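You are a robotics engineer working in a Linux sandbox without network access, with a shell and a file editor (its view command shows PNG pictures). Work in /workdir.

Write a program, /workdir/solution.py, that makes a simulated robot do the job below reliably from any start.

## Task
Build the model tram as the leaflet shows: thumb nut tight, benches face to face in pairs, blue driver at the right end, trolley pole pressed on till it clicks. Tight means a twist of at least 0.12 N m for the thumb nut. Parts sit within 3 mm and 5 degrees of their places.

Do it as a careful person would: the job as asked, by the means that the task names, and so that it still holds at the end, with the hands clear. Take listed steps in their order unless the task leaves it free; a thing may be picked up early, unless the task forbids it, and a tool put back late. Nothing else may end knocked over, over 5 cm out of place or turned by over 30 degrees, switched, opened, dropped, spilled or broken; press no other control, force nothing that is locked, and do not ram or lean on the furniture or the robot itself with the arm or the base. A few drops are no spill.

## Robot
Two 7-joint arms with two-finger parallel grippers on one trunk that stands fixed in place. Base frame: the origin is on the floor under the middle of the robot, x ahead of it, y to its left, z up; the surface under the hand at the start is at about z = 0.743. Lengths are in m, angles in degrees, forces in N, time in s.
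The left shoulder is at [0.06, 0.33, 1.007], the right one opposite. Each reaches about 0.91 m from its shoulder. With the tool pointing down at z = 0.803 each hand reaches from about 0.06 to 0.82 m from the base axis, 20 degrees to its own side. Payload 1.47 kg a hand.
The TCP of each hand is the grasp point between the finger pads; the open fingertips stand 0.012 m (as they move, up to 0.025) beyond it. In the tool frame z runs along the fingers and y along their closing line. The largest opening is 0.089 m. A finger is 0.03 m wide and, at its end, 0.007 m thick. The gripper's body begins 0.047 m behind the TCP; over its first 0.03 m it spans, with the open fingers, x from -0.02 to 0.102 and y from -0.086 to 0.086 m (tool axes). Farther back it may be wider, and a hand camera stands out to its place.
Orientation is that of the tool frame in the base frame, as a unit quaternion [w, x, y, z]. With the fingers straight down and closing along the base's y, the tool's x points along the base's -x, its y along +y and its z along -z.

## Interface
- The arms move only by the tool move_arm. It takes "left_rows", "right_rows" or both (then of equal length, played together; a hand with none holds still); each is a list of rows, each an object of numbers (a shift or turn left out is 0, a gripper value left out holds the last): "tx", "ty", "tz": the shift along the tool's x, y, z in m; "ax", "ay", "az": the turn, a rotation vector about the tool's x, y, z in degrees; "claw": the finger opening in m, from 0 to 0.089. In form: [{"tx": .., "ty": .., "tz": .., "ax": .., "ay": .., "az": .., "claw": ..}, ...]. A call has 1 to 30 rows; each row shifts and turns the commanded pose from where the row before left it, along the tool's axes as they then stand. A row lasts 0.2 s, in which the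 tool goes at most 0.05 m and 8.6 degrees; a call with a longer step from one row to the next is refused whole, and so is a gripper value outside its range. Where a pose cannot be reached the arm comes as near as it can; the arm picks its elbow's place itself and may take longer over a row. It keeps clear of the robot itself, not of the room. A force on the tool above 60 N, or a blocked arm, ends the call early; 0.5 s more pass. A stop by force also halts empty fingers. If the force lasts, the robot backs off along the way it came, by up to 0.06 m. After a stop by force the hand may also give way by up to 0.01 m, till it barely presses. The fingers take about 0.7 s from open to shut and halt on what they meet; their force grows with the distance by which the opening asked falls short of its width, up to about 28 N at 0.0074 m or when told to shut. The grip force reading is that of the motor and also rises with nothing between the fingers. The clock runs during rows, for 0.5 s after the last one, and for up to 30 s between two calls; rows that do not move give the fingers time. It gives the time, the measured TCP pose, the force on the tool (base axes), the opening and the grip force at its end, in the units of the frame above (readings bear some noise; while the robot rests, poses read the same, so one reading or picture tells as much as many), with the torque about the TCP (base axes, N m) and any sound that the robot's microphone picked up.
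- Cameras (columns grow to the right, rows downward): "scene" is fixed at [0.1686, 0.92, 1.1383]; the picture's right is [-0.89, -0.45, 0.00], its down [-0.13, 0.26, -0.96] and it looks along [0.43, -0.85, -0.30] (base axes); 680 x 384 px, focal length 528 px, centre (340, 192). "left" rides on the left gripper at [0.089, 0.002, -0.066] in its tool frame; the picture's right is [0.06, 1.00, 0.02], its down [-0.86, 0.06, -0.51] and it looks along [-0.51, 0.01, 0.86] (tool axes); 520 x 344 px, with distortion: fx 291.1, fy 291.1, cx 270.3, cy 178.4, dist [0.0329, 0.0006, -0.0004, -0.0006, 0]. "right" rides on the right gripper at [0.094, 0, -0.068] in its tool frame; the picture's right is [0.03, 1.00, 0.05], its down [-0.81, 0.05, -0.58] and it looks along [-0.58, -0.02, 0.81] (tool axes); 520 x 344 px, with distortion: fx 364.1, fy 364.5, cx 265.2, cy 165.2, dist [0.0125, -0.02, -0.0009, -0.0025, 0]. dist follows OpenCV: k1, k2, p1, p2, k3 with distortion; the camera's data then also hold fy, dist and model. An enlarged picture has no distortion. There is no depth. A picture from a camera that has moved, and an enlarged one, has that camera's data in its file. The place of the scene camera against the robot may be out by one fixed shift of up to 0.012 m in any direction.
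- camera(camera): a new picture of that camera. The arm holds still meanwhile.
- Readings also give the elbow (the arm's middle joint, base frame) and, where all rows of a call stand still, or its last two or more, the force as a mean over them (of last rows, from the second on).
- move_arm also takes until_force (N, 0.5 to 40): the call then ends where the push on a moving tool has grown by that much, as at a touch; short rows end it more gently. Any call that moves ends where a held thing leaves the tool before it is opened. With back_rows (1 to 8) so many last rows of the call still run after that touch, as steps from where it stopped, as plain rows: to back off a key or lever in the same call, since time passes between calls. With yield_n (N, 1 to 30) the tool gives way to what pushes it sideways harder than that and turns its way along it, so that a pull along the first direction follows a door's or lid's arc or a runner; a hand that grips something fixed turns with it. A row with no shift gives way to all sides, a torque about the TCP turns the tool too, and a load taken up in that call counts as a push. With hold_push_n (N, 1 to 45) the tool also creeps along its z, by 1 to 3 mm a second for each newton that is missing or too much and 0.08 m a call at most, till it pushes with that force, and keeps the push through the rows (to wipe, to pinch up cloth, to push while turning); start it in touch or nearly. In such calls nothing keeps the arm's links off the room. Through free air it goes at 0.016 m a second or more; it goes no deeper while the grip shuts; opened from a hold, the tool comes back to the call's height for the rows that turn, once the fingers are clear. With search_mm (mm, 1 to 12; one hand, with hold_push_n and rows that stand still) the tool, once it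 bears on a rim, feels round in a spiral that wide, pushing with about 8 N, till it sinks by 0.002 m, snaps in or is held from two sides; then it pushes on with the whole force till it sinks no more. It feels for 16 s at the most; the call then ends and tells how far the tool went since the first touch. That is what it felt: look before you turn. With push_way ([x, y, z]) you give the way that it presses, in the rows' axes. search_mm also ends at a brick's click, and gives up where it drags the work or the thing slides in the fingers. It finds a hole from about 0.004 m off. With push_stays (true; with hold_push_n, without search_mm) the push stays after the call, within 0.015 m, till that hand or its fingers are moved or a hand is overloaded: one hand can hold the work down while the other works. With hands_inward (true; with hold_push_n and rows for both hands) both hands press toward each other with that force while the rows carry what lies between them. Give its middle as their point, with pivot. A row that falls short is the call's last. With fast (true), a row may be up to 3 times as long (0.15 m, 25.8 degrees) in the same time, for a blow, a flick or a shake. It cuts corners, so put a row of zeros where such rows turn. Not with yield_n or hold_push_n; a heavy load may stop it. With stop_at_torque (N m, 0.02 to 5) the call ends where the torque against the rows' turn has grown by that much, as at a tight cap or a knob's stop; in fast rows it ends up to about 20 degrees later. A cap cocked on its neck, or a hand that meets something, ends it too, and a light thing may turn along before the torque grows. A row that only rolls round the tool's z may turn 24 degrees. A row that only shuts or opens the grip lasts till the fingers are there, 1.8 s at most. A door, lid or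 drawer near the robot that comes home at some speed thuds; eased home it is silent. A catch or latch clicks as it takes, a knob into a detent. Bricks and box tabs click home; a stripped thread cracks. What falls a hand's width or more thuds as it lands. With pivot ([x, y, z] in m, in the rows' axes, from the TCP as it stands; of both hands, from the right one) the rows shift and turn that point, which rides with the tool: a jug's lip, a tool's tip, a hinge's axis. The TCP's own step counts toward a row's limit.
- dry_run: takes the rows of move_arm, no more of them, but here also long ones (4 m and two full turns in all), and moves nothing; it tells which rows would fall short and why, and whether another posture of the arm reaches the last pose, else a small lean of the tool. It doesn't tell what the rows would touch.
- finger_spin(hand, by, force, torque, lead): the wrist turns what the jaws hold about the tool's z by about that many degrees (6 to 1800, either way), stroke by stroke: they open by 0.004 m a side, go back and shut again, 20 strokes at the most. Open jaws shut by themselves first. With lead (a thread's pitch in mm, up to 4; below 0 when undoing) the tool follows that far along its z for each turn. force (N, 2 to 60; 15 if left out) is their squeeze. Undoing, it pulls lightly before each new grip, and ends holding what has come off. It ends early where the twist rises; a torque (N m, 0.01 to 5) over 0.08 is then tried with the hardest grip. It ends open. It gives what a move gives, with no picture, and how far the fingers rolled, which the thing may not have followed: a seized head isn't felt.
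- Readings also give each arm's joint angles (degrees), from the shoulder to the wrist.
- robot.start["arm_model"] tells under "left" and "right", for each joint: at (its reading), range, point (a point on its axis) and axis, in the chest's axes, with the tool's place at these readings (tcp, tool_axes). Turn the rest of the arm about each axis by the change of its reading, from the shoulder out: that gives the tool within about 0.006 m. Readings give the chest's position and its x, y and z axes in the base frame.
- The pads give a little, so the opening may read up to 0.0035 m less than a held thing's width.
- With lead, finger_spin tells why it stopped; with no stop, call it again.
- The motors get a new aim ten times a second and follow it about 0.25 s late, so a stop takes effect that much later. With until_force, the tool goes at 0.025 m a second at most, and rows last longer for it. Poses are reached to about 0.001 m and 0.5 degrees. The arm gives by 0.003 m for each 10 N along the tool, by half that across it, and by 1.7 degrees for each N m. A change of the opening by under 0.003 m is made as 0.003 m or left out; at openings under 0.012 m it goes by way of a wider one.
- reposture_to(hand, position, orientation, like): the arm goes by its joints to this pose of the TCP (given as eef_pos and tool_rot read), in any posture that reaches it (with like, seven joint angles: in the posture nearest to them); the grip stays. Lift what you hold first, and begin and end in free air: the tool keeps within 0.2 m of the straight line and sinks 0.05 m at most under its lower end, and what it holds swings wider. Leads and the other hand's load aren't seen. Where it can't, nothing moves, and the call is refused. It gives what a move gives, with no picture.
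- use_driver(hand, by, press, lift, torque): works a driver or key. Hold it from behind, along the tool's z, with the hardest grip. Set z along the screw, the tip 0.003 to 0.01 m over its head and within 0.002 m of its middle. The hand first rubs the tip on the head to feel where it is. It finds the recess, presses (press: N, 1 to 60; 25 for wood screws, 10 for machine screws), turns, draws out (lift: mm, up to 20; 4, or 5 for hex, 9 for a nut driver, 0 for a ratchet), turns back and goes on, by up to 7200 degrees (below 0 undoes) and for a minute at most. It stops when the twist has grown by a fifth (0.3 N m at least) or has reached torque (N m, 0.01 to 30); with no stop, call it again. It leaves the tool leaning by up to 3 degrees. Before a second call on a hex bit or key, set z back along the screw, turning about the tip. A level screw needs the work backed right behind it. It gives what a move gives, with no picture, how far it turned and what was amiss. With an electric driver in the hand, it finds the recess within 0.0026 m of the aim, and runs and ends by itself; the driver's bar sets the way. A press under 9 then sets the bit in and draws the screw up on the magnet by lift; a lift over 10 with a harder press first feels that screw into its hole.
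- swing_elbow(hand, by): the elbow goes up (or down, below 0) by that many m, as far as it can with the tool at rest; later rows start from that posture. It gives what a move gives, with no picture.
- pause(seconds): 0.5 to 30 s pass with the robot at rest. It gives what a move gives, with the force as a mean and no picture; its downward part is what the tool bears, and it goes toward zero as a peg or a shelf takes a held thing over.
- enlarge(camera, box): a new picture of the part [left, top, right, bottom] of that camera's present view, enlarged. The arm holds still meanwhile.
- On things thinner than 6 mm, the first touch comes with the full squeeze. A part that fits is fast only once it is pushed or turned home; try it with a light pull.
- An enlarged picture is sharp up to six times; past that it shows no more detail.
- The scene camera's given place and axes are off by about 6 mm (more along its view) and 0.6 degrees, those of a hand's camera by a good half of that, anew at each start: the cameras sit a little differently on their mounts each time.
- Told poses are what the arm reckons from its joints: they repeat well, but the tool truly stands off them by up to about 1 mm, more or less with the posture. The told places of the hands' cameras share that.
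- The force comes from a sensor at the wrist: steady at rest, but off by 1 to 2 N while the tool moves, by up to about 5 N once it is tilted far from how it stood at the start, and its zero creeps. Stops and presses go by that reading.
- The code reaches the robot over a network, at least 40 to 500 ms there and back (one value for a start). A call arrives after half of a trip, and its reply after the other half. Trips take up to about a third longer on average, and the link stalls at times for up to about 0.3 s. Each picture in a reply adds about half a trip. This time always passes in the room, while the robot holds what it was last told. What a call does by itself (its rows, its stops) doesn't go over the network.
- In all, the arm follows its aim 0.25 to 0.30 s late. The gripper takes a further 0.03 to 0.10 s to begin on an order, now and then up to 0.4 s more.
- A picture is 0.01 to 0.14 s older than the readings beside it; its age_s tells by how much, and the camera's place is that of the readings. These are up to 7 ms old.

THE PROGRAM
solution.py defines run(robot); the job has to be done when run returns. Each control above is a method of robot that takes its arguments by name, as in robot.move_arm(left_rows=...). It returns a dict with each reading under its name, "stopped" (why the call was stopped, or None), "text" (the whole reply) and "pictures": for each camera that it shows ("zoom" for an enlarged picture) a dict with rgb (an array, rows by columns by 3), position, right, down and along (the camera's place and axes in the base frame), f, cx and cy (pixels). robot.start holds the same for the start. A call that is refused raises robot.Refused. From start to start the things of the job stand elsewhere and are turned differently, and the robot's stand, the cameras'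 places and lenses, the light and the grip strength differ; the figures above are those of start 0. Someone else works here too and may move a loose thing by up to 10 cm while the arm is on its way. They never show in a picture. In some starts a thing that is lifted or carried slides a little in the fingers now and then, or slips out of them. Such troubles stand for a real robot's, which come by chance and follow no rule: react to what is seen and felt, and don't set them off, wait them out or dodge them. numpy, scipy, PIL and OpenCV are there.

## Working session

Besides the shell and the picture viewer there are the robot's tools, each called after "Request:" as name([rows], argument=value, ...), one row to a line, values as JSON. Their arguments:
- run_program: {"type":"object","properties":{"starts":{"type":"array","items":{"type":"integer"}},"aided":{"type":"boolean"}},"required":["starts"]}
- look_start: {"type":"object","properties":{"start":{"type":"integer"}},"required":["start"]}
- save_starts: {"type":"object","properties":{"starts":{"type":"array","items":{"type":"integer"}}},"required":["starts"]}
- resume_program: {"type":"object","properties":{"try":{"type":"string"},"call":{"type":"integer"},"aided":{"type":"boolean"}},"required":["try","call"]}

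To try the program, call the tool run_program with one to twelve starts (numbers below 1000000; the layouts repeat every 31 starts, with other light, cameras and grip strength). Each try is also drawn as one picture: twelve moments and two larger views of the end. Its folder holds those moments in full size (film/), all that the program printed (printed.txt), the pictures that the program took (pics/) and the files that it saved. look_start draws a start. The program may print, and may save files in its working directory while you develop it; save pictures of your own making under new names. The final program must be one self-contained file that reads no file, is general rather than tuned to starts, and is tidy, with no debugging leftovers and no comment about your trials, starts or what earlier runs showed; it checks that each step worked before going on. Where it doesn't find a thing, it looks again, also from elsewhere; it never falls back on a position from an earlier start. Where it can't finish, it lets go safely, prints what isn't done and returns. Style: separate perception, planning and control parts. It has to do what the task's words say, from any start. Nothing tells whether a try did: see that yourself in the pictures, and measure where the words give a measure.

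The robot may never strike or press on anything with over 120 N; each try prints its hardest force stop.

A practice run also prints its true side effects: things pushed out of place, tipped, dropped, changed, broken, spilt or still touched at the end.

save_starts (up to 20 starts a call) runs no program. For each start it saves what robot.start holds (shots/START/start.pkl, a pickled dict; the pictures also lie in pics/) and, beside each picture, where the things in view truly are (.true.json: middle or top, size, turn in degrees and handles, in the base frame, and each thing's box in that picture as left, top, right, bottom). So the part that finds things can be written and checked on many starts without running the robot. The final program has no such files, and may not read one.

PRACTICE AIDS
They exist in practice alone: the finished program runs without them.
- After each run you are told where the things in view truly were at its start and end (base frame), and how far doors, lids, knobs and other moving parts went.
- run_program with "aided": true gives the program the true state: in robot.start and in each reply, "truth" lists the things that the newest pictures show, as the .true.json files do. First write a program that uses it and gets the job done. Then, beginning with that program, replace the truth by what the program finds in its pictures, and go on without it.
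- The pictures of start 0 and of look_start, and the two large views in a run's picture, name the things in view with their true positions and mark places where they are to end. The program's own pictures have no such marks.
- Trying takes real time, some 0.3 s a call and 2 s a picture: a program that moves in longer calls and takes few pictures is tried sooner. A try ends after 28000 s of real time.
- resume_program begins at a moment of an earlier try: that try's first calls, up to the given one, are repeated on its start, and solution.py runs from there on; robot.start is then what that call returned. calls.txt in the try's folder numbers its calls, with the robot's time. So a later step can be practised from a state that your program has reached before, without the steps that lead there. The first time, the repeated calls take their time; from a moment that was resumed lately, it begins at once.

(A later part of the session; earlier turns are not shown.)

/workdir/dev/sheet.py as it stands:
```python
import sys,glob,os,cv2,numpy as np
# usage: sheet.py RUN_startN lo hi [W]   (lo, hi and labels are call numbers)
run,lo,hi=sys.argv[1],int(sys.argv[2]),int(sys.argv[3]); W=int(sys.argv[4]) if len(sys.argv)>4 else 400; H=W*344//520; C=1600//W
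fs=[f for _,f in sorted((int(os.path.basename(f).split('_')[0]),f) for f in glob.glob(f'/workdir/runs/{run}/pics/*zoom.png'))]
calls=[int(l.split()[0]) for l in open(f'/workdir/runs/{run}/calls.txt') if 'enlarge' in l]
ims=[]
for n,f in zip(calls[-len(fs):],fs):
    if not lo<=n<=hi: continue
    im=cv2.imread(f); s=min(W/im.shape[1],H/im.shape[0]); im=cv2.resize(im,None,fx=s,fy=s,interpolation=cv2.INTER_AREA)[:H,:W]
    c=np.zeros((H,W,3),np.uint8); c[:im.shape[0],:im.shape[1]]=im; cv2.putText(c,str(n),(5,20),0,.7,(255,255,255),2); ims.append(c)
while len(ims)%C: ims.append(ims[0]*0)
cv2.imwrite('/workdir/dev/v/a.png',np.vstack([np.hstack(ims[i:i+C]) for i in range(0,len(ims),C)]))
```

View /workdir/dev/v/b.png

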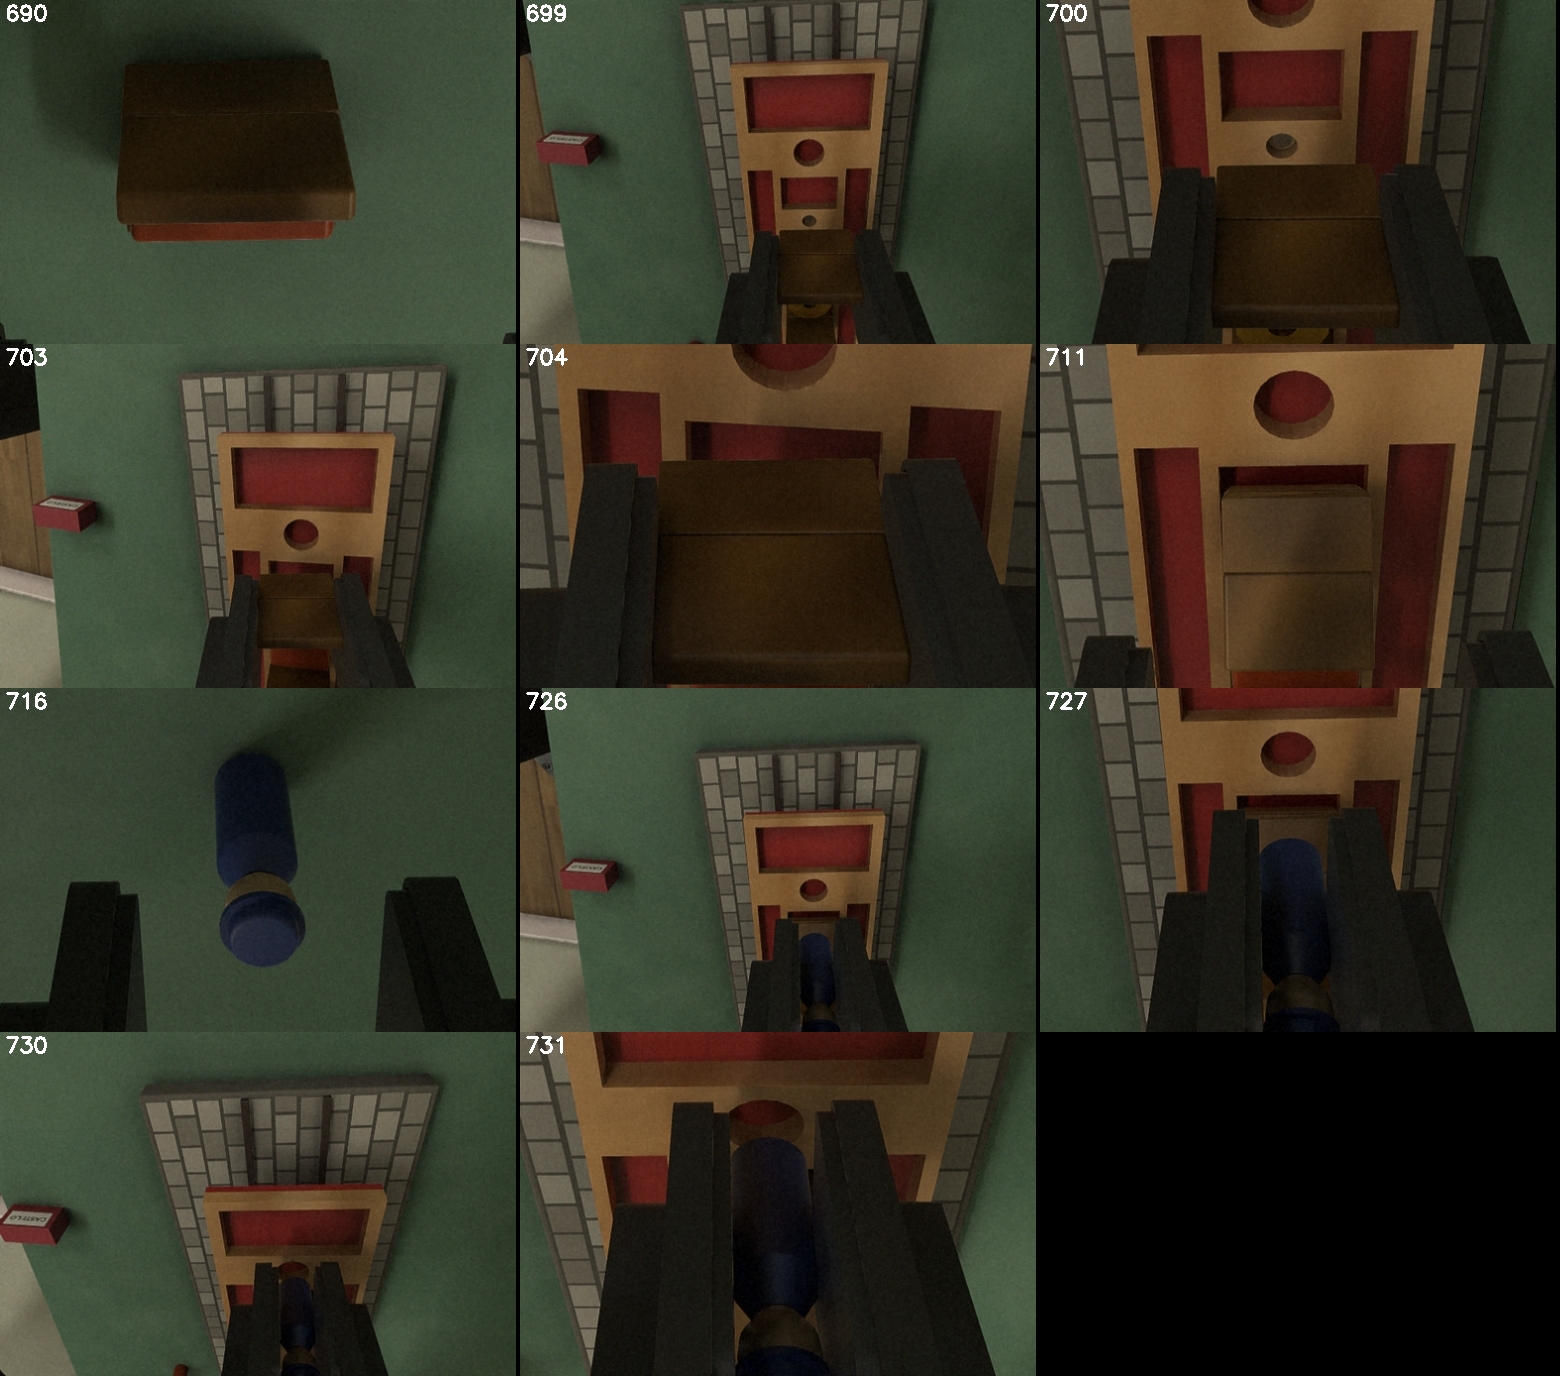

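```bash
cd /workdir && cat src/i_hands.py
```

```text
# ======================================================================================
# Control: taking, handing over, setting down and building in
# ======================================================================================

class Hands:
    """Carries out plans, checking each step by touch and by sight."""
    STROKE, PITCH = 240.0, 1.0
    ASTRIDE, SQUARE, OFF_BOTTOM = 9.0, 0.7, 0.5
    PECKS = [0.45 * np.sqrt(k) * apply(turn(Z * 137.5 * k), X)[:2] for k in range(20)]
    PECKS_ASLANT = [(x, 0) for x in (0, 0, 1.1, -1.1, 2.2, -2.2)]

    def __init__(self, rig, eyes, world):
        self.rig, self.eyes, self.world = rig, eyes, world

    def take(self, plan):
        arm, body = self._approach(plan, plan.width + SPREAD), plan.body
        way_out = Planner(self.world, body).way_out(plan.tool, plan.width, plan.side)
        if way_out is None:
            raise Changed(f'the {body.kind} lies too far under the model for this grip')
        self._grasp(arm, plan)
        self.world.loose.remove(body)
        if self.world.overhangs(apply(body.pose, body.shape.skin), 10):
            self._draw_out(arm, way_out)
        else:
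            arm.follow([shift(z=14) @ arm.aim], 5)
        return arm

    def _draw_out(self, arm, way_out):
        """Feels its way out from under the model with the held part, and then up past the floor."""
        start = shift(z=2) @ arm.pose
        for goal in (start, way_out @ start, shift(z=30) @ way_out @ start):
            if arm.feel(goal, 2):
                caught = arm.carried
                self._let_go(arm)
                raise Lost(f'the {caught.kind} caught on the model', caught.kind, caught.middle)

    def slide(self, plan):
        arm, way = self._approach(plan, 0), shift(*(plan.goal - plan.body.pose)[:2, 3])
        self._come_down(arm, plan)
        self.world.loose.remove(plan.body)
        if plan.manner == 'pushing':
            arm.feel(way @ arm.pose, 4, 6)
        else:
            arm.bear_down(5, [{}] * 4 + rows_through(arm.aim, [way @ arm.aim], 3))
        self._back_off(arm)

    def draw_model(self, plan):
        arm = self.rig.use(plan.side)
        arm.set_opening(plan.width + SPREAD)
        self.rig.reach(arm, plan.tool @ BACKED_OFF)
        self._grasp(arm, plan)
        start, arm.load = arm.pose, None
        arm.feel(shift(*(plan.goal - plan.body.pose)[:2, 3]) @ start, 4, 15)
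        self.world.move_model(plan.body, shift(*(arm.pose - start)[:2, 3]) @ plan.body.pose)
        self._let_go(arm)
        self.eyes.find_model()

    def _approach(self, plan, opening):
        """Brings a hand before the body of a plan and takes a last look at that; returns the arm."""
        arm, expected = self.rig.use(plan.side), plan.tool
        arm.set_opening(opening)
        self.rig.reach(arm, expected @ BACKED_OFF)
        self.eyes.locate(arm, plan.body)
        if norm(gap(plan.tool, expected)) > 7:
            raise Changed(f'the {plan.body.kind} lies a little differently')
        return arm

    def _come_down(self, arm, plan):
        tool = plan.tool
        arm.settle(tool @ BACKED_OFF, 1)
        touched = arm.feel(tool @ shift(z=-5), 5) or arm.feel(tool, 1.5)
        if touched and norm(gap(arm.pose, tool)[:3]) > 3:
            self._back_off(arm)
            raise Setback(f'the fingers met something on their way to the {plan.body.kind}')
        if touched:
            arm.follow([shift(z=1.5) @ arm.aim])

    def _grasp(self, arm, plan):
        body, tool = plan.body, plan.tool
        self._come_down(arm, plan)
        arm.set_opening(0)
        arm.width = max(arm.opening, 4) if plan.manner == 'rough' else plan.width
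        if not arm.holds():
            self._let_go(arm)
            raise Setback(f'the fingers did not close on the {body.kind}')
        nominal = inv(plan.grip)
        arm.load = body.at(nudge(nominal, gap(inv(arm.pose) @ tool, np.eye(4)) * (1, 0, 1, 0, 1, 0), np.zeros(3)))
        arm.load.examined = True

    def _back_off(self, arm):
        arm.follow([within_reach(arm.aim @ BACKED_OFF, arm.side)], 12)

    def _let_go(self, arm):
        arm.load = None
        arm.set_opening(arm.width + 10)
        self._back_off(arm)

    def hand_over(self, giver, plan):
        """Lets the other hand take the held part, and returns that arm."""
        onward, taker = plan.onward, self.rig.arms[plan.onward.side]
        self.eyes.check_load(giver, [giver.picture(giver.carried.surroundings(10))])
        self.rig.reach(giver, plan.goal @ inv(giver.load.pose))
        taker.set_opening(onward.width + SPREAD)
        self.rig.reach(taker, giver.carried.pose @ onward.grip @ BACKED_OFF, [giver.hand, giver.carried])
        views = [arm.picture(giver.carried.surroundings(10)) for arm in (giver, taker)]
        views[1].fingers += views[0].fingers
        self.eyes.check_load(giver, views)
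        self._grasp(taker, replace(onward, body=giver.carried))
        self._let_go(giver)
        giver.follow([STEP_ASIDE[giver.side] @ giver.aim])
        self.rig.park(giver)
        self.eyes.check_load(taker, [taker.picture(taker.carried.surroundings(5))], HANDED_OVER)
        return taker

    def set_down(self, arm, plan):
        """Stands the held part on the table; if it was turned over, it will be looked at again."""
        goal = plan.goal
        self.rig.reach(arm, shift(z=22) @ goal @ inv(arm.load.pose))
        self.eyes.check_load(arm, [arm.picture(arm.carried.surroundings(10))])
        arm.settle(shift(z=10) @ goal @ inv(arm.load.pose), 1)
        body = self._lower(arm, goal)
        body.examined = True
        if goal[2, :3] @ plan.body.pose[2, :3] < 0.999:
            self.eyes.doubt(body)

    def put_away(self, arm, on_the_spot=False):
        """Frees a hand of a part that may have turned in it, feeling its way down from well above the table."""
        arm.load.examined = False
        if not on_the_spot:
            goals = Planner(self.world, arm.carried).set_downs(arm)
            self.rig.reach_any(arm, (shift(z=40) @ goal @ inv(arm.load.pose) for goal in goals))
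        return self._lower(arm, shift(z=self.world.table.level - arm.carried.hull[:, 2].min()) @ arm.carried.pose)

    def _lower(self, arm, goal):
        arm.feel(shift(z=-5) @ goal @ inv(arm.load.pose), 1.5, 3)
        body = arm.load.at(shift(*(arm.carried.pose - goal)[:2, 3]) @ goal)
        self.world.note(body)
        self._let_go(arm)
        return body

    def build_in(self, arm, seat, plan):
        """Brings the held part over its seat, lowers it in and lets go."""
        if seat.kind == 'pole':
            self.rig.listen()
        likeness = inv(plan.ending)
        arm.load.pose = arm.load.pose @ likeness
        self.rig.reach_any(arm, easiest_first(lookouts(self.world, seat) @ inv(arm.load.pose), arm.side))
        self.eyes.line_up(arm, seat, True)
        if not is_grip_usable(seat.kind, gap(arm.load.pose, inv(plan.grip) @ likeness)):
            raise Setback(f'the {seat.name} slid too far in the fingers')
        entry = best_entry(arm, self.world.place_of(seat))
        hover = self._tool_over(arm, seat, seat.depth + 4, slanted(entry, (-1.5, -1.5)))
        arm.settle(shift(z=arm.pose[2, 3] - hover[2, 3]) @ hover, 1)
        if arm.feel(hover, 4):
            raise Setback(f'the {seat.name} met something above its place')
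        self._insert(arm, seat, entry)
        if seat.kind == 'nut':
            return self._tighten(arm, seat)
        self.world.fill(seat)
        self.world.unchecked.append(seat)
        self._let_go(arm)
        if seat.kind == 'pole' and not self.rig.clicked:
            self.eyes.check_heading(arm, seat)
        self.eyes.check_seated(arm, seat)
        self.world.unchecked.remove(seat)

    def _tool_over(self, arm, seat, height, slant=np.eye(4)):
        return shift(z=height) @ self.world.place_of(seat) @ slant @ inv(arm.load.pose)

    def _height(self, arm, seat):
        return arm.carried.pose[2, 3] - self.world.place_of(seat)[2, 3]

    def _insert(self, arm, seat, entry):
        """Lowers the part till it bears, at slightly different spots till it sinks as far as it goes without force."""
        for attempt, (x, y) in enumerate(self.PECKS_ASLANT if entry else self.PECKS):
            if entry or attempt % 5 == 0:
                self.eyes.line_up(arm, seat, False)
            if entry:
                self._slip_in(arm, seat, entry, 2.5 if attempt else 1.5, shift(x, y))
            else:
                arm.settle(self._tool_over(arm, seat, seat.depth + 3, shift(x, y)), 2)
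            arm.feel(self._tool_over(arm, seat, 3 if seat.kind == 'pole' else -5, shift(x, y)), 1.5)
            if self._height(arm, seat) < LOOSE_HEIGHTS.get(seat.kind, 0) + 2.7:
                return
            arm.follow([shift(z=4) @ arm.aim])
            if entry and attempt in (0, 3):
                self._feel_rim(arm, seat)
        raise Setback(f'the {seat.name} does not go in')

    def _feel_rim(self, arm, seat):
        """Stands the held part on the rim of its pocket, to learn how far it has slid along the fingers."""
        aside = shift(y=2.5)
        arm.follow([shift(z=4) @ arm.aim])
        arm.settle(self._tool_over(arm, seat, self._height(arm, seat), aside), 1)
        if arm.feel(self._tool_over(arm, seat, 0, aside), 1.5):
            arm.load.pose = inv(arm.pose) @ shift(z=seat.depth - self._height(arm, seat)) @ arm.carried.pose
        arm.follow([shift(z=4) @ arm.aim])

    def _slip_in(self, arm, seat, entry, leeway, aside):
        """Dips a corner of the foot into its pocket, then slides it to each wall in turn and rights it there."""
        offsets, shares = [-leeway, -leeway], [1, 1]
        slants = [aside @ slanted(entry, offsets)]
        dipped = self._tool_over(arm, seat, 0, slants[0])
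        arm.settle(shift(z=seat.depth + 2.5) @ dipped, 1)
        arm.feel(shift(z=self.OFF_BOTTOM) @ dipped, 1.2, 3)
        height = max(self.OFF_BOTTOM, arm.pose[2, 3] - dipped[2, 3] - 1)
        for k in range(len(entry)):
            for offsets[k], shares[k] in ((leeway / 2, 1), (leeway, 0), (0, 0)):
                slants.append(aside @ slanted(entry, offsets, shares))
        arm.follow([nudge(self._tool_over(arm, seat, height, slant), arm.offset) for slant in slants], 1)

    def _tighten(self, arm, seat):
        """Screws the nut tight while the other hand keeps the plinth from turning along."""
        helper = self._hold_down(arm)
        if self._screw_down(arm, seat):
            self.world.fill(seat)
            with contextlib.suppress(Setback):
                self._square_floor(arm, helper)
        with contextlib.suppress(Setback):
            self._let_go(arm)
            helper.follow([shift(z=10) @ helper.aim], 5)
            self._back_off(helper)
            self.rig.park(arm)
            self.eyes.find_model()
        if seat.name not in self.world.model:
            raise GiveUp('the thumb nut does not get tight')

    def _hold_down(self, turning):
        helper = self.rig.arms[OTHER[turning.side]]
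        helper.set_opening(0)
        tools = holding_down(self.world, helper.side)
        self.rig.reach_any(helper, (shift(z=10) @ tool @ BACKED_OFF for tool in tools), [turning.hand])
        helper.settle(helper.aim @ inv(BACKED_OFF), 1)
        if not helper.feel(shift(z=-16) @ helper.pose, 1.5):
            raise Setback('the plinth was not felt')
        helper.bear_down(14, [{}] * 12, push_stays=True)
        return helper

    def _screw_down(self, arm, seat):
        """Turns the nut down its post stroke by stroke, and tells whether it got tight."""
        height = min(self._height(arm, seat), LOOSE_HEIGHTS['nut'])
        for _ in range(20):
            with contextlib.suppress(Setback):
                arm.set_opening(arm.width + 10)
                arm.twist(30 * round((arm.roll - self.STROKE / 2) / 30), 23)
                way = self.world.place_of(seat)[:3, 3] + Z * height - arm.carried.pose[:3, 3]
                arm.settle(shift(*way) @ arm.pose, 1)
                roll, unloaded = arm.roll, arm.torque[2]
                arm.set_opening(0)
                arm.twist(self.STROKE, 6 if height < 1.5 else 20, stop_at_torque=0.12)
                height = max(0.0, height - self.PITCH * (roll - arm.roll) / 360)
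                if height < 2.5 and (arm.stopped or arm.torque[2] - unloaded > 0.08) \
                        and self._draw_tight(arm, unloaded):
                    return True
        return False

    def _draw_tight(self, arm, unloaded):
        """Turns on in small steps till the nut bears a twist well over the one asked for, as read at rest."""
        for twist in np.linspace(0.2, 0.15, 20):
            if arm.roll < -140:
                break
            arm.twist(4, 2)
            if arm.torque[2] - unloaded > twist:
                return True
        return False

    def _square_floor(self, arm, helper):
        """Turns the floor back in line with the plinth if screwing has skewed it, and draws the nut tight again."""
        floor, (grips, _), on_nut = self.world.model['floor'], seating_grips('floor'), arm.pose
        grip = min(grips.poses, key=lambda grip: abs(Posture(floor.pose @ grip, arm.side).roll))
        plan, arm.load = Plan(0, arm.side, floor, grip, grips.widths[0]), None
        arm.set_opening(plan.width + SPREAD)
        arm.twist(arm.roll - Posture(plan.tool, arm.side).roll, 23)
        skew = self.eyes.floor_skew(arm, helper)
        if abs(skew) < self.SQUARE:
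            return
        self._come_down(arm, plan)
        for give in (0.3, 0.6, 0.9):
            if abs(skew) > self.SQUARE:
                arm.settle(plan.tool, 1)
                arm.set_opening(0)
                arm.twist(skew + np.sign(skew) * give, 1)
                arm.set_opening(plan.width + SPREAD)
                skew = self.eyes.floor_skew(arm, helper)
        flats = 30 * round(heading((inv(on_nut) @ arm.pose)[:, 0]) / 30)
        arm.settle(shift(*(floor.pose - on_nut)[:2, 3]) @ on_nut @ turn(Z * flats), 1)
        unloaded = arm.torque[2]
        arm.set_opening(0)
        self._draw_tight(arm, unloaded)

    def press_on(self, seat):
        """Presses the pole with the fingertips astride its rod, and tells whether it has clicked."""
        if self.rig.clicked:
            return True
        top = self.world.place_of(seat) @ shift(z=POLE_BASE_HEIGHT + tip_length(self.ASTRIDE))
        tools = np.array([top @ turn(Z * flip) @ DOWN for flip in (0, 180)])
        arms = list(self.rig.arms.values())
        costs = np.array([[Posture(tool, arm.side).strain + norm(gap(tool, arm.pose)) / 100 for tool in tools]
                          for arm in arms])
        which, flip = np.unravel_index(costs.argmin(), costs.shape)
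        arm, tool = self.rig.use(arms[which].side), tools[flip]
        self.rig.reach(arm, tool @ BACKED_OFF)
        arm.settle(shift(z=20) @ tool, 2)
        arm.set_opening(self.ASTRIDE)
        if not arm.feel(shift(z=-8) @ tool, 1.5):
            raise Setback('the trolley pole was not felt')
        arm.press_till_click((12, 20, 28, 36, 45, 45))
        self._back_off(arm)
        return self.rig.clicked
```

View /workdir/dev/v/a.png

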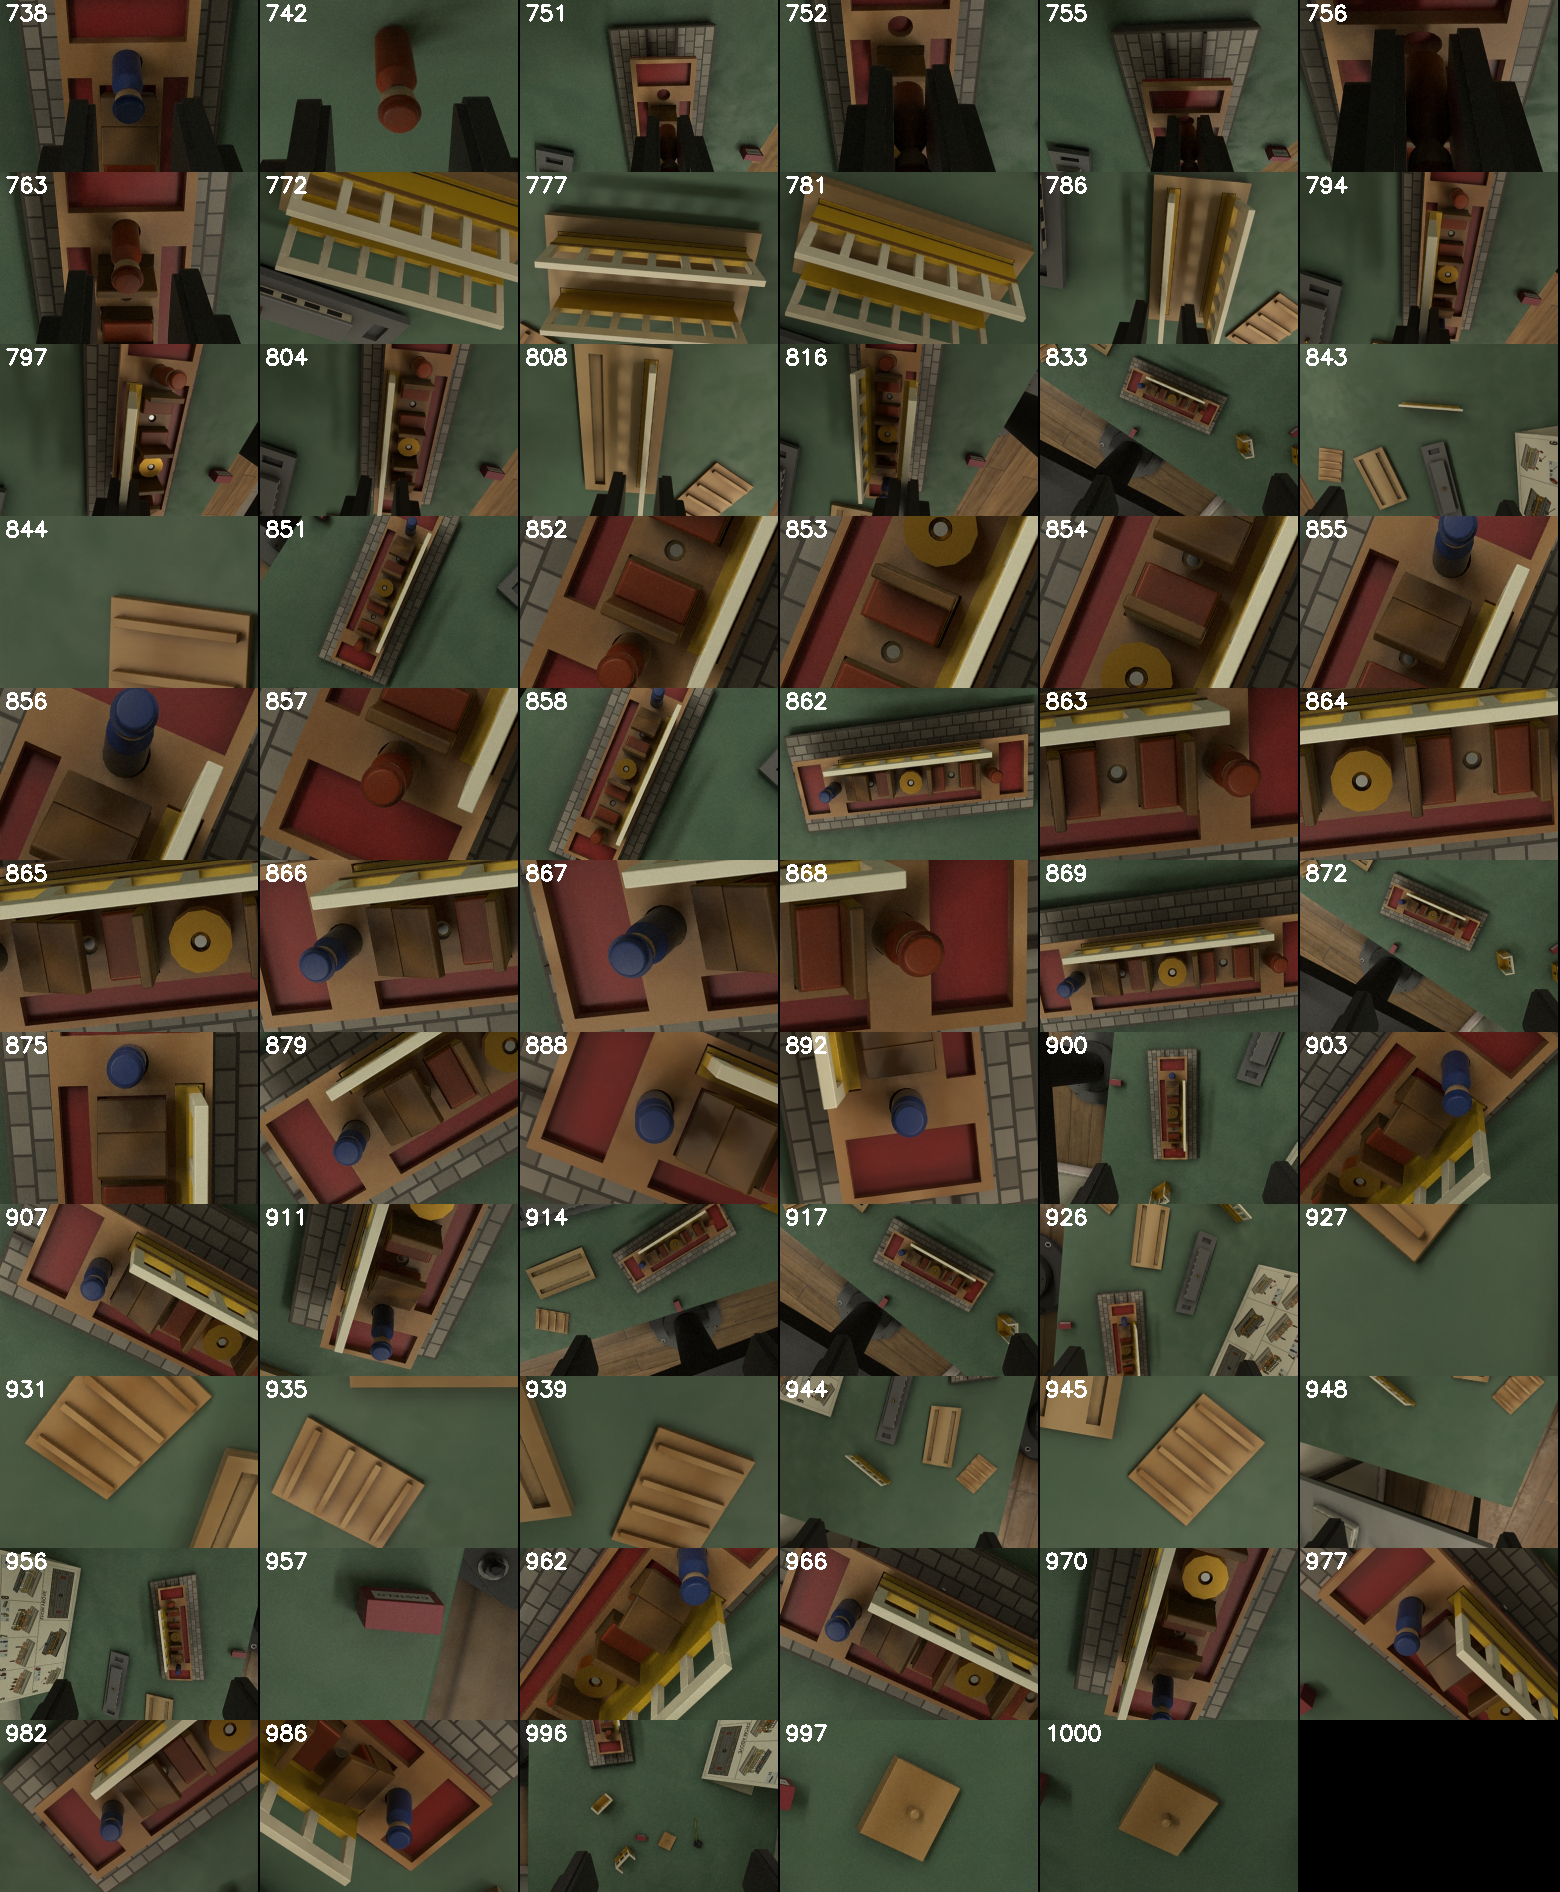

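```bash
cd /workdir && cat src/c_fit.py; cat dev/probe.py; cat dev/build.py; cat dev/rv.py
```

```text
# ======================================================================================
# Perception: fitting known shapes to the edges in pictures
# ======================================================================================

def tint(rgb):
    """Two colour ratios that shading leaves alone and a colour cast only shifts."""
    r, g, b = np.moveaxis(np.log(np.asarray(rgb, np.float32) + 10), -1, 0)
    return np.stack([r - g, (r + g) / 2 - b], -1)


def lightness(rgb):
    return np.log(np.asarray(rgb, np.float32).mean(-1) + 10)


TINTS, LIGHTNESSES = tint(list(COLOURS.values())), lightness(list(COLOURS.values()))

# How far a fit may shift a body along and turn it about three axes.
ANY_POSE = np.array([20, 20, 20, 30, 30, 30.0])
AT_ANY_LEVEL = np.array([20, 20, 10, 0.01, 0.01, 30])
RESTING = np.array([20, 20, 0.15, 0.01, 0.01, 30])
LYING = np.array([20, 20, 1, 4, 4, 30.0])
SEATED = np.array([1, 1, 0.4, 0.01, 0.01, 1])
NUDGED = np.array([5, 5, 0.4, 0.01, 0.01, 2])
SHIFTED = np.array([3, 3, 0.1, 0.01, 0.01, 0.01])
LET_GO = np.array([2, 2, 0.7, 2, 2, 4])
UNMOVED = np.array([0.5, 0.5, 0.15, 0.01, 0.01, 0.15])
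IN_FINGERS = np.array([1.5, 0.4, 0.2, 0.2, 0.6, 0.3])
HANDED_OVER = np.array([2, 0.4, 2, 1, 1.5, 1.5])
SLIDING = np.array([10, 0.5, 10, 0.5, 15, 0.5])


def table_colour(image):
    """The colour of the greenest wide area in a picture."""
    smooth = cv2.blur(image, (9, 9))
    r, g, b = np.moveaxis(np.log(smooth + 4), -1, 0)
    greenness = np.minimum(g - r, g - b)
    return np.median(smooth[greenness > np.percentile(greenness, 95) - 0.08], 0)


class View:
    """A picture without distortion, its camera's pose, the fingers in it, and the table's colour."""

    def __init__(self, picture, pose, fingers=(), green=None):
        self.rgb, self.pose, self.fingers = picture['rgb'], pose, list(fingers)
        self.f, self.centre = picture['f'], np.array([picture['cx'], picture['cy']]) - 0.5
        self.size = np.array(self.rgb.shape[1::-1])
        self.soft = cv2.GaussianBlur(self.rgb.astype(np.float32), (0, 0), 0.7)
        self.green = table_colour(self.soft) if green is None else green

    @property
    def eye(self):
        return self.pose[:3, 3]

    def project(self, points):
        local = apply(inv(self.pose), points)
        return local[..., :2] / np.maximum(local[..., 2:], 1) * self.f + self.centre

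    def rays(self, pixels):
        flat = (np.asarray(pixels) - self.centre) / self.f
        return unit(np.concatenate([flat, np.ones_like(flat[..., :1])], -1) @ self.pose[:3, :3].T)

    def on_level(self, pixels, z):
        rays = self.rays(pixels)
        return self.eye + rays * (z - self.eye[2]) / np.minimum(rays[..., 2:], -1e-3)

    def shows(self, pixels, margin=0):
        return ((pixels >= margin) & (pixels <= self.size - 1 - margin)).all(-1)

    def sample(self, pixels, image=None):
        pixels = np.asarray(pixels, np.float32)
        return cv2.remap(self.soft if image is None else image, pixels[..., 0], pixels[..., 1],
                         cv2.INTER_LINEAR, borderMode=cv2.BORDER_REPLICATE)

    def pixel_size(self, point):
        return (point - self.eye) @ self.pose[:3, 2] / self.f


def rarity(directions):
    """Weights that keep the few edges across a slender thing from being outvoted by the many along it."""
    shares = ((directions @ directions.T) ** 2).sum(1) / max(len(directions), 1)
    return np.clip(0.2 / shares, 1, 15)


class Trace:
    """Points on a body's visible edges, and the picture's edges found across each of them."""

    def __init__(self, view, body, others, reach, count=500):
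        self.view, self.pixel = view, max(view.pixel_size(body.middle), 0.02)
        self._pick_points(body, count)
        self._keep_visible(body, others)
        self.reach = int(np.clip(reach / self.pixel, 4, 70))
        if len(self.points):
            self._find_edges()

    def _keep(self, good):
        for name in ('points', 'pixels', 'across', 'source'):
            setattr(self, name, getattr(self, name)[good])

    def _pick_points(self, body, count):
        view, shape = self.view, body.shape
        edges = shape.outline(apply(inv(body.pose), view.eye))
        ends = view.project(apply(body.pose, shape.vertices[edges]))
        length = np.minimum(norm(ends[:, 1] - ends[:, 0]), 1500)
        total = np.cumsum(length)
        marks = np.arange(1, total[-1], np.clip(total[-1] / (3 * count), 2, 12))
        edge = np.searchsorted(total, marks)
        share = (1 - (total[edge] - marks) / length[edge])[:, None]
        self.source = np.c_[edges[edge], share]
        self.points = shape.vertices[edges[edge, 0]] * (1 - share) + shape.vertices[edges[edge, 1]] * share
        self.pixels = view.project(apply(body.pose, self.points))
        self.across = unit(ends[edge, 1] - ends[edge, 0])[:, ::-1] * (1, -1)
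        self._keep(view.shows(self.pixels, 3))

    def _keep_visible(self, body, others):
        view, count = self.view, len(self.points)
        aside = self.across * np.clip(0.25 / self.pixel, 1, 2.5)
        rays = view.rays(np.vstack([self.pixels - aside, self.pixels + aside]))
        depth, normal, paint, owner = (a.reshape(2, count, *a.shape[1:])
                                       for a in cast([body, *others, *view.fingers], view.eye, rays))
        behind = depth - norm(apply(body.pose, self.points) - view.eye)
        slack = 1.2 + 2 * self.pixel
        seen = ((np.abs(behind) < slack) & (owner == 0)).any(0) & ((behind > -slack) | (owner == 0)).all(0)
        seen &= behind.max(0) > -slack / 2
        painted = paint[0] != paint[1]
        good = seen & (painted | ((normal[0] * normal[1]).sum(1) < 0.8) | (np.ptp(depth, axis=0) > 4))
        self.contrast = (TINTS[paint[1]] - TINTS[paint[0]])[good]
        self.weight = np.where(painted, 1.0, 0.5)[good] * rarity(self.across[good])
        self._keep(good)

    def _find_edges(self):
        steps = np.arange(-self.reach - 2, self.reach + 3)
        line = self.pixels[:, None] + steps[:, None] * self.across[:, None]
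        along = (self.across[:, ::-1] * (1, -1))[:, None]
        colour = np.mean([self.view.sample(line + k * along) for k in (-2, -1, 0, 1, 2)], 0)
        rise = norm(colour[:, 2:] - colour[:, :-2])
        before, here, after = rise[:, :-2], rise[:, 1:-1], rise[:, 2:]
        hue, light = tint(colour), lightness(colour)
        miss = norm(hue[:, 4:] - hue[:, :-4] - 0.85 * self.contrast[:, None])
        leeway = 0.2 + 0.35 * norm(self.contrast)[:, None] + 0.4 * np.abs(light[:, 4:] - light[:, :-4])
        agrees = np.exp(-0.5 * (miss / leeway) ** 2)
        clear = (here / (3 + 0.06 * colour[:, 2:-2].mean(2))) ** 2
        score = clear / (1 + clear) * (0.1 + 0.9 * agrees) * ((here > before) & (here >= after))
        place = steps[2:-2] + np.clip((after - before) / np.maximum(4 * here - 2 * before - 2 * after, 1e-6), -.5, .5)
        best = np.argsort(-score, 1)[:, :6]
        self.score, self.offset = np.take_along_axis(score, best, 1), np.take_along_axis(place, best, 1)

    def travel(self, pose):
        """How many pixels each point has moved across its edge with the body at a pose."""
        return ((self.view.project(apply(pose, self.points)) - self.pixels) * self.across).sum(1)

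    def slopes(self, pose, about):
        """Each point's travel for a unit step of the body, in each of its six freedoms."""
        points = apply(pose, self.points)
        local = apply(inv(self.view.pose), points)
        pull = np.c_[self.across, -(self.across * local[:, :2]).sum(1) / local[:, 2]] * (self.view.f / local[:, 2:])
        pull = pull @ self.view.pose[:3, :3].T
        return np.c_[pull, np.radians(np.cross(points - about, pull))]

    def match(self, pose, blur):
        """For each point, the way to the edges near it and how much they count."""
        way = self.offset - self.travel(pose)[:, None]
        near = self.score * np.exp(-0.5 * (way / blur) ** 2)
        total = near.sum(1)
        sharp = near ** 2
        return (sharp * way).sum(1) / (sharp.sum(1) + 1e-12), self.weight * total / (total + 0.25)

    def support(self, pose):
        way = self.offset - self.travel(pose)[:, None]
        blur = max(1.2, 0.25 / self.pixel)
        return (np.minimum(1, self.score * 1.6) * np.exp(-0.5 * (way / blur) ** 2)).max(1)


class Fit:
    """A body's pose as fitted to views; quality is the share of its edges that were found."""

    def __init__(self, body, views, others=(), freedom=RESTING, reach=4.0, axes=np.eye(3)):
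        self.body, self.views, self.others = body.at(body.pose), views, others
        self.start, self.axes = body.pose, np.kron(np.eye(2), axes)
        self.freedom = np.asarray(freedom, float)
        self.stiffness = self.axes @ np.diag(self.freedom ** -2) @ self.axes.T
        self.quality, self.count, self.knowledge = 0.0, 0, self.stiffness
        while self._trace(reach):
            if reach > 1.0:
                self._sweep(reach)
            self._settle(reach)
            if reach <= 1.0:
                self._judge()
                break
            reach = max(1.0, reach / 3)

    @property
    def pose(self):
        return self.body.pose

    def _trace(self, reach):
        traces = [Trace(view, self.body, self.others, 1.3 * reach) for view in self.views]
        self.traces = [t for t in traces if len(t.points) >= 12]
        return bool(self.traces)

    def _sweep(self, reach):
        """Tries many small steps at once and takes the one that lays most edges on edges."""
        limit = np.minimum(2 * self.freedom, np.repeat([reach, min(15, np.degrees(reach / self.body.shape.radius))], 3))
        slopes = [t.slopes(self.pose, self.body.middle) @ self.axes for t in self.traces]
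        draws = np.random.default_rng(0).uniform(-1, 1, (1200, 6)) * limit
        draws[0] = 0
        best = np.zeros(6)
        for scale in (1, 0.3):
            steps = np.clip(best + draws * scale, -limit, limit)
            total = np.zeros(len(steps))
            for t, slope in zip(self.traces, slopes):
                some = np.arange(0, len(slope), 1 + len(slope) // 300)
                blur = max(1.0, 0.2 * scale * reach / t.pixel)
                grid = np.arange(-t.reach - 1, t.reach + 2)
                field = (t.score[some, :, None] * np.exp(-0.5 * ((t.offset[some, :, None] - grid) / blur) ** 2)).max(1)
                field[:, [0, -1]] = 0
                cell = np.clip(np.rint(slope[some] @ steps.T).astype(int) + t.reach + 1, 0, len(grid) - 1)
                total += t.weight[some] @ np.take_along_axis(field, cell, 1) / t.weight[some].sum()
            best = steps[np.argmax(total - 0.004 * ((steps / limit) ** 2).sum(1))]
        self.body.pose = nudge(self.pose, self.axes @ best, self.body.middle)

    def _settle(self, reach):
        for share in (0.3, 0.25, 0.2, 0.15, 0.15, 0.12, 0.12, 0.12):
            middle = self.body.middle
            matrix = self.stiffness.copy()
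            pull = -self.stiffness @ gap(self.pose, self.start, self.body.shape.middle)
            for t in self.traces:
                way, weight = t.match(self.pose, max(1.0, share * min(reach, 3) / t.pixel, 0.2 / t.pixel))
                slope = t.slopes(self.pose, middle)
                weight = weight * min(1, 60 / len(way)) / max(0.7, 0.12 / t.pixel) ** 2
                matrix += slope.T @ (slope * weight[:, None])
                pull += slope.T @ (way * weight)
            self.body.pose = nudge(self.pose, np.linalg.solve(matrix, pull), middle)
            self.knowledge = matrix

    def _judge(self):
        found = sum(t.weight @ t.support(self.pose) for t in self.traces)
        self.quality = found / sum(t.weight.sum() for t in self.traces)
        self.count = sum(len(t.points) for t in self.traces)

    def quality_along(self, direction):
        """The share that was found of those edges which tell where the body is along a direction."""
        found, expected = 0.0, 1e-9
        for t in self.traces:
            telling = t.weight * (t.pixel * t.slopes(self.pose, self.body.middle)[:, :3] @ direction) ** 2
            found, expected = found + telling @ t.support(self.pose), expected + telling.sum()
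        return found / expected


def likelier(expected, surprising, lead):
    """The first of two fits, unless the second is better by a lead."""
    return surprising if surprising.quality > expected.quality + lead else expected


def calibrate(fits):
    """The correction to a camera's told place, and the true pose of the flat thing that it saw in fits."""
    middle = fits[0].body.shape.middle
    rough = shift(*fits[0].pose[:3, 3]) @ turn(Z * heading(fits[0].pose[:3, 0]))
    arm_error = np.diag(np.repeat([0.3, 0.08], 3) ** 2)
    weights = [np.linalg.inv(np.linalg.cholesky(np.linalg.inv(fit.knowledge) + arm_error)) for fit in fits]

    def unpack(p):
        return shift(*p[:3]) @ turn(p[3:6]), nudge(rough, np.r_[p[6:9], 0, 0, p[9]])

    def misses(p):
        correction, pose = unpack(p)
        seeming = [fit.views[0].pose @ inv(correction) @ inv(fit.views[0].pose) @ pose for fit in fits]
        return np.concatenate([p[:3] / 4, p[3:6] / 0.6,
                               *[w @ gap(s, fit.pose, middle) for w, s, fit in zip(weights, seeming, fits)]])

    plain = least_squares(misses, np.zeros(10)).x
    return unpack(least_squares(misses, plain, loss='soft_l1', f_scale=2).x)
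def run(robot):
    print(' | '.join(l for l in robot.start['text'].splitlines() if not l.startswith(('chest','truth')))[:1300])
    robot.enlarge(camera='scene', box=[300,0,680,215])
    raise SystemExit('probe only')
import sys,glob,pickle,zlib,base64,ast,builtins,symtable
# usage: build.py [extra files appended...] [RUNDIR:N to embed saved state]
src=''.join(open(f).read() for f in sorted(glob.glob('/workdir/src/*.py')))
for f in sys.argv[1:]:
    if ':' in f:
        d,n=f.split(':'); d=glob.glob(f'/workdir/runs/{d}*')[0]; st={**{v['n']:v['state'] for v in pickle.load(open(d+'/views.pkl','rb'))},**pickle.load(open(d+'/states.pkl','rb'))}[int(n)]
        src+=f'\nSTATE_N={n}\nSTATE={base64.b64encode(zlib.compress(pickle.dumps(st)))!r}\n'
    else: src+='\n\n'+open(f).read()
open('/workdir/solution.py','w').write(src); g={'__name__':'__main__'}; exec(compile(src,'solution.py','exec'),g); print(len(src.splitlines()),'lines')
def walk(t):
    for s in t.get_symbols():
        if t.get_name()!='top' and s.is_global() and s.is_referenced() and s.get_name() not in g and not hasattr(builtins,s.get_name()) and s.get_name() not in('STATE','STATE_N','experiment'): print('UNDEFINED',s.get_name(),'in',t.get_name())
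    for c in t.get_children(): walk(c)
walk(symtable.symtable(src,'s','exec'))
# run views: from rv import *; R=Run('016'); v=R.view(246); v.world, v.arm
from lib import *
def _unpack(p):
    if not p: return None
    b=Body(p[0],p[1].copy(),p[2] and Shape([Solid(*s) for s in p[2]])); b.examined=p[3]; return b
def world_of(st):
    t=Table(0); w=World(t); w.loose=[_unpack(p) for p in st['loose']]; w.model={k:_unpack(p) for k,p in st['model'].items()}; w.reserved=[_unpack(p) for p in st['reserved']]
    t.level,t.frame,t.low,t.high,l=st['table']; t.leaflet=_unpack(l); return w
class Run:
    def __init__(s,name):
        s.dir=sorted(glob.glob(f'/workdir/runs/{name}') or glob.glob(f'/workdir/runs/{name}*'))[0]; s.meta={d['n']:d for d in pickle.load(open(s.dir+'/views.pkl','rb'))}; s.states=pickle.load(open(s.dir+'/states.pkl','rb'))
        fs=sorted(glob.glob(s.dir+'/pics/*zoom.png'),key=lambda f:int(os.path.basename(f).split('_')[0])); s.files=dict(zip(s.meta,fs[len(fs)-len(s.meta):]))
        if abs(len(fs)-len(s.meta))>1: print('pictures',len(fs),'views',len(s.meta))
    def view(s,n):
        d=dict(s.meta[n]); d['rgb']=cv2.imdecode(d['png'],1) if 'png' in d else cv2.imread(s.files[n])[...,::-1].copy()
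        v=View(d,d['pose'],fingers_at(d['tool'],d['opening']),d['green']); v.n=n; v.tag=d['tag']; v.side=d['side']; v.tool=d['tool']; v.opening=d['opening']; v.world=world_of(d['state']); v.truth=d['truth']; v.arm=d['state']['arms'][v.side]
        l=_unpack(v.arm['load']); v.held=l and l.at(v.tool@l.pose); return v
if __name__=='__main__':
    R=Run(sys.argv[1]); ims=[]; ns=[]
    for a in sys.argv[2:]:
        if '-' in a: lo,hi=map(int,a.split('-')); ns+=[n for n in R.meta if lo<=n<=hi]
        else: ns.append(int(a))
    for n in ns:
        v=R.view(n); im=overlay(v,[] if os.environ.get('RAW') else [b for b in v.world.bodies()+[v.held] if b and b.kind!='leaflet'],scale=1,text=f'{n} {v.tag} {v.side}')
        k=float(os.environ.get('K',1)); ims.append(cv2.resize(im,None,fx=k,fy=k,interpolation=cv2.INTER_AREA))
    sheet(ims,min(len(ims),int(3/k)))
```

```bash
cd /workdir && python3 dev/sheet.py 078_start228 1001 1330 200; python3 -c "
from PIL import Image; print(Image.open('dev/v/a.png').size)"
```

```text
(1600, 1188)
```

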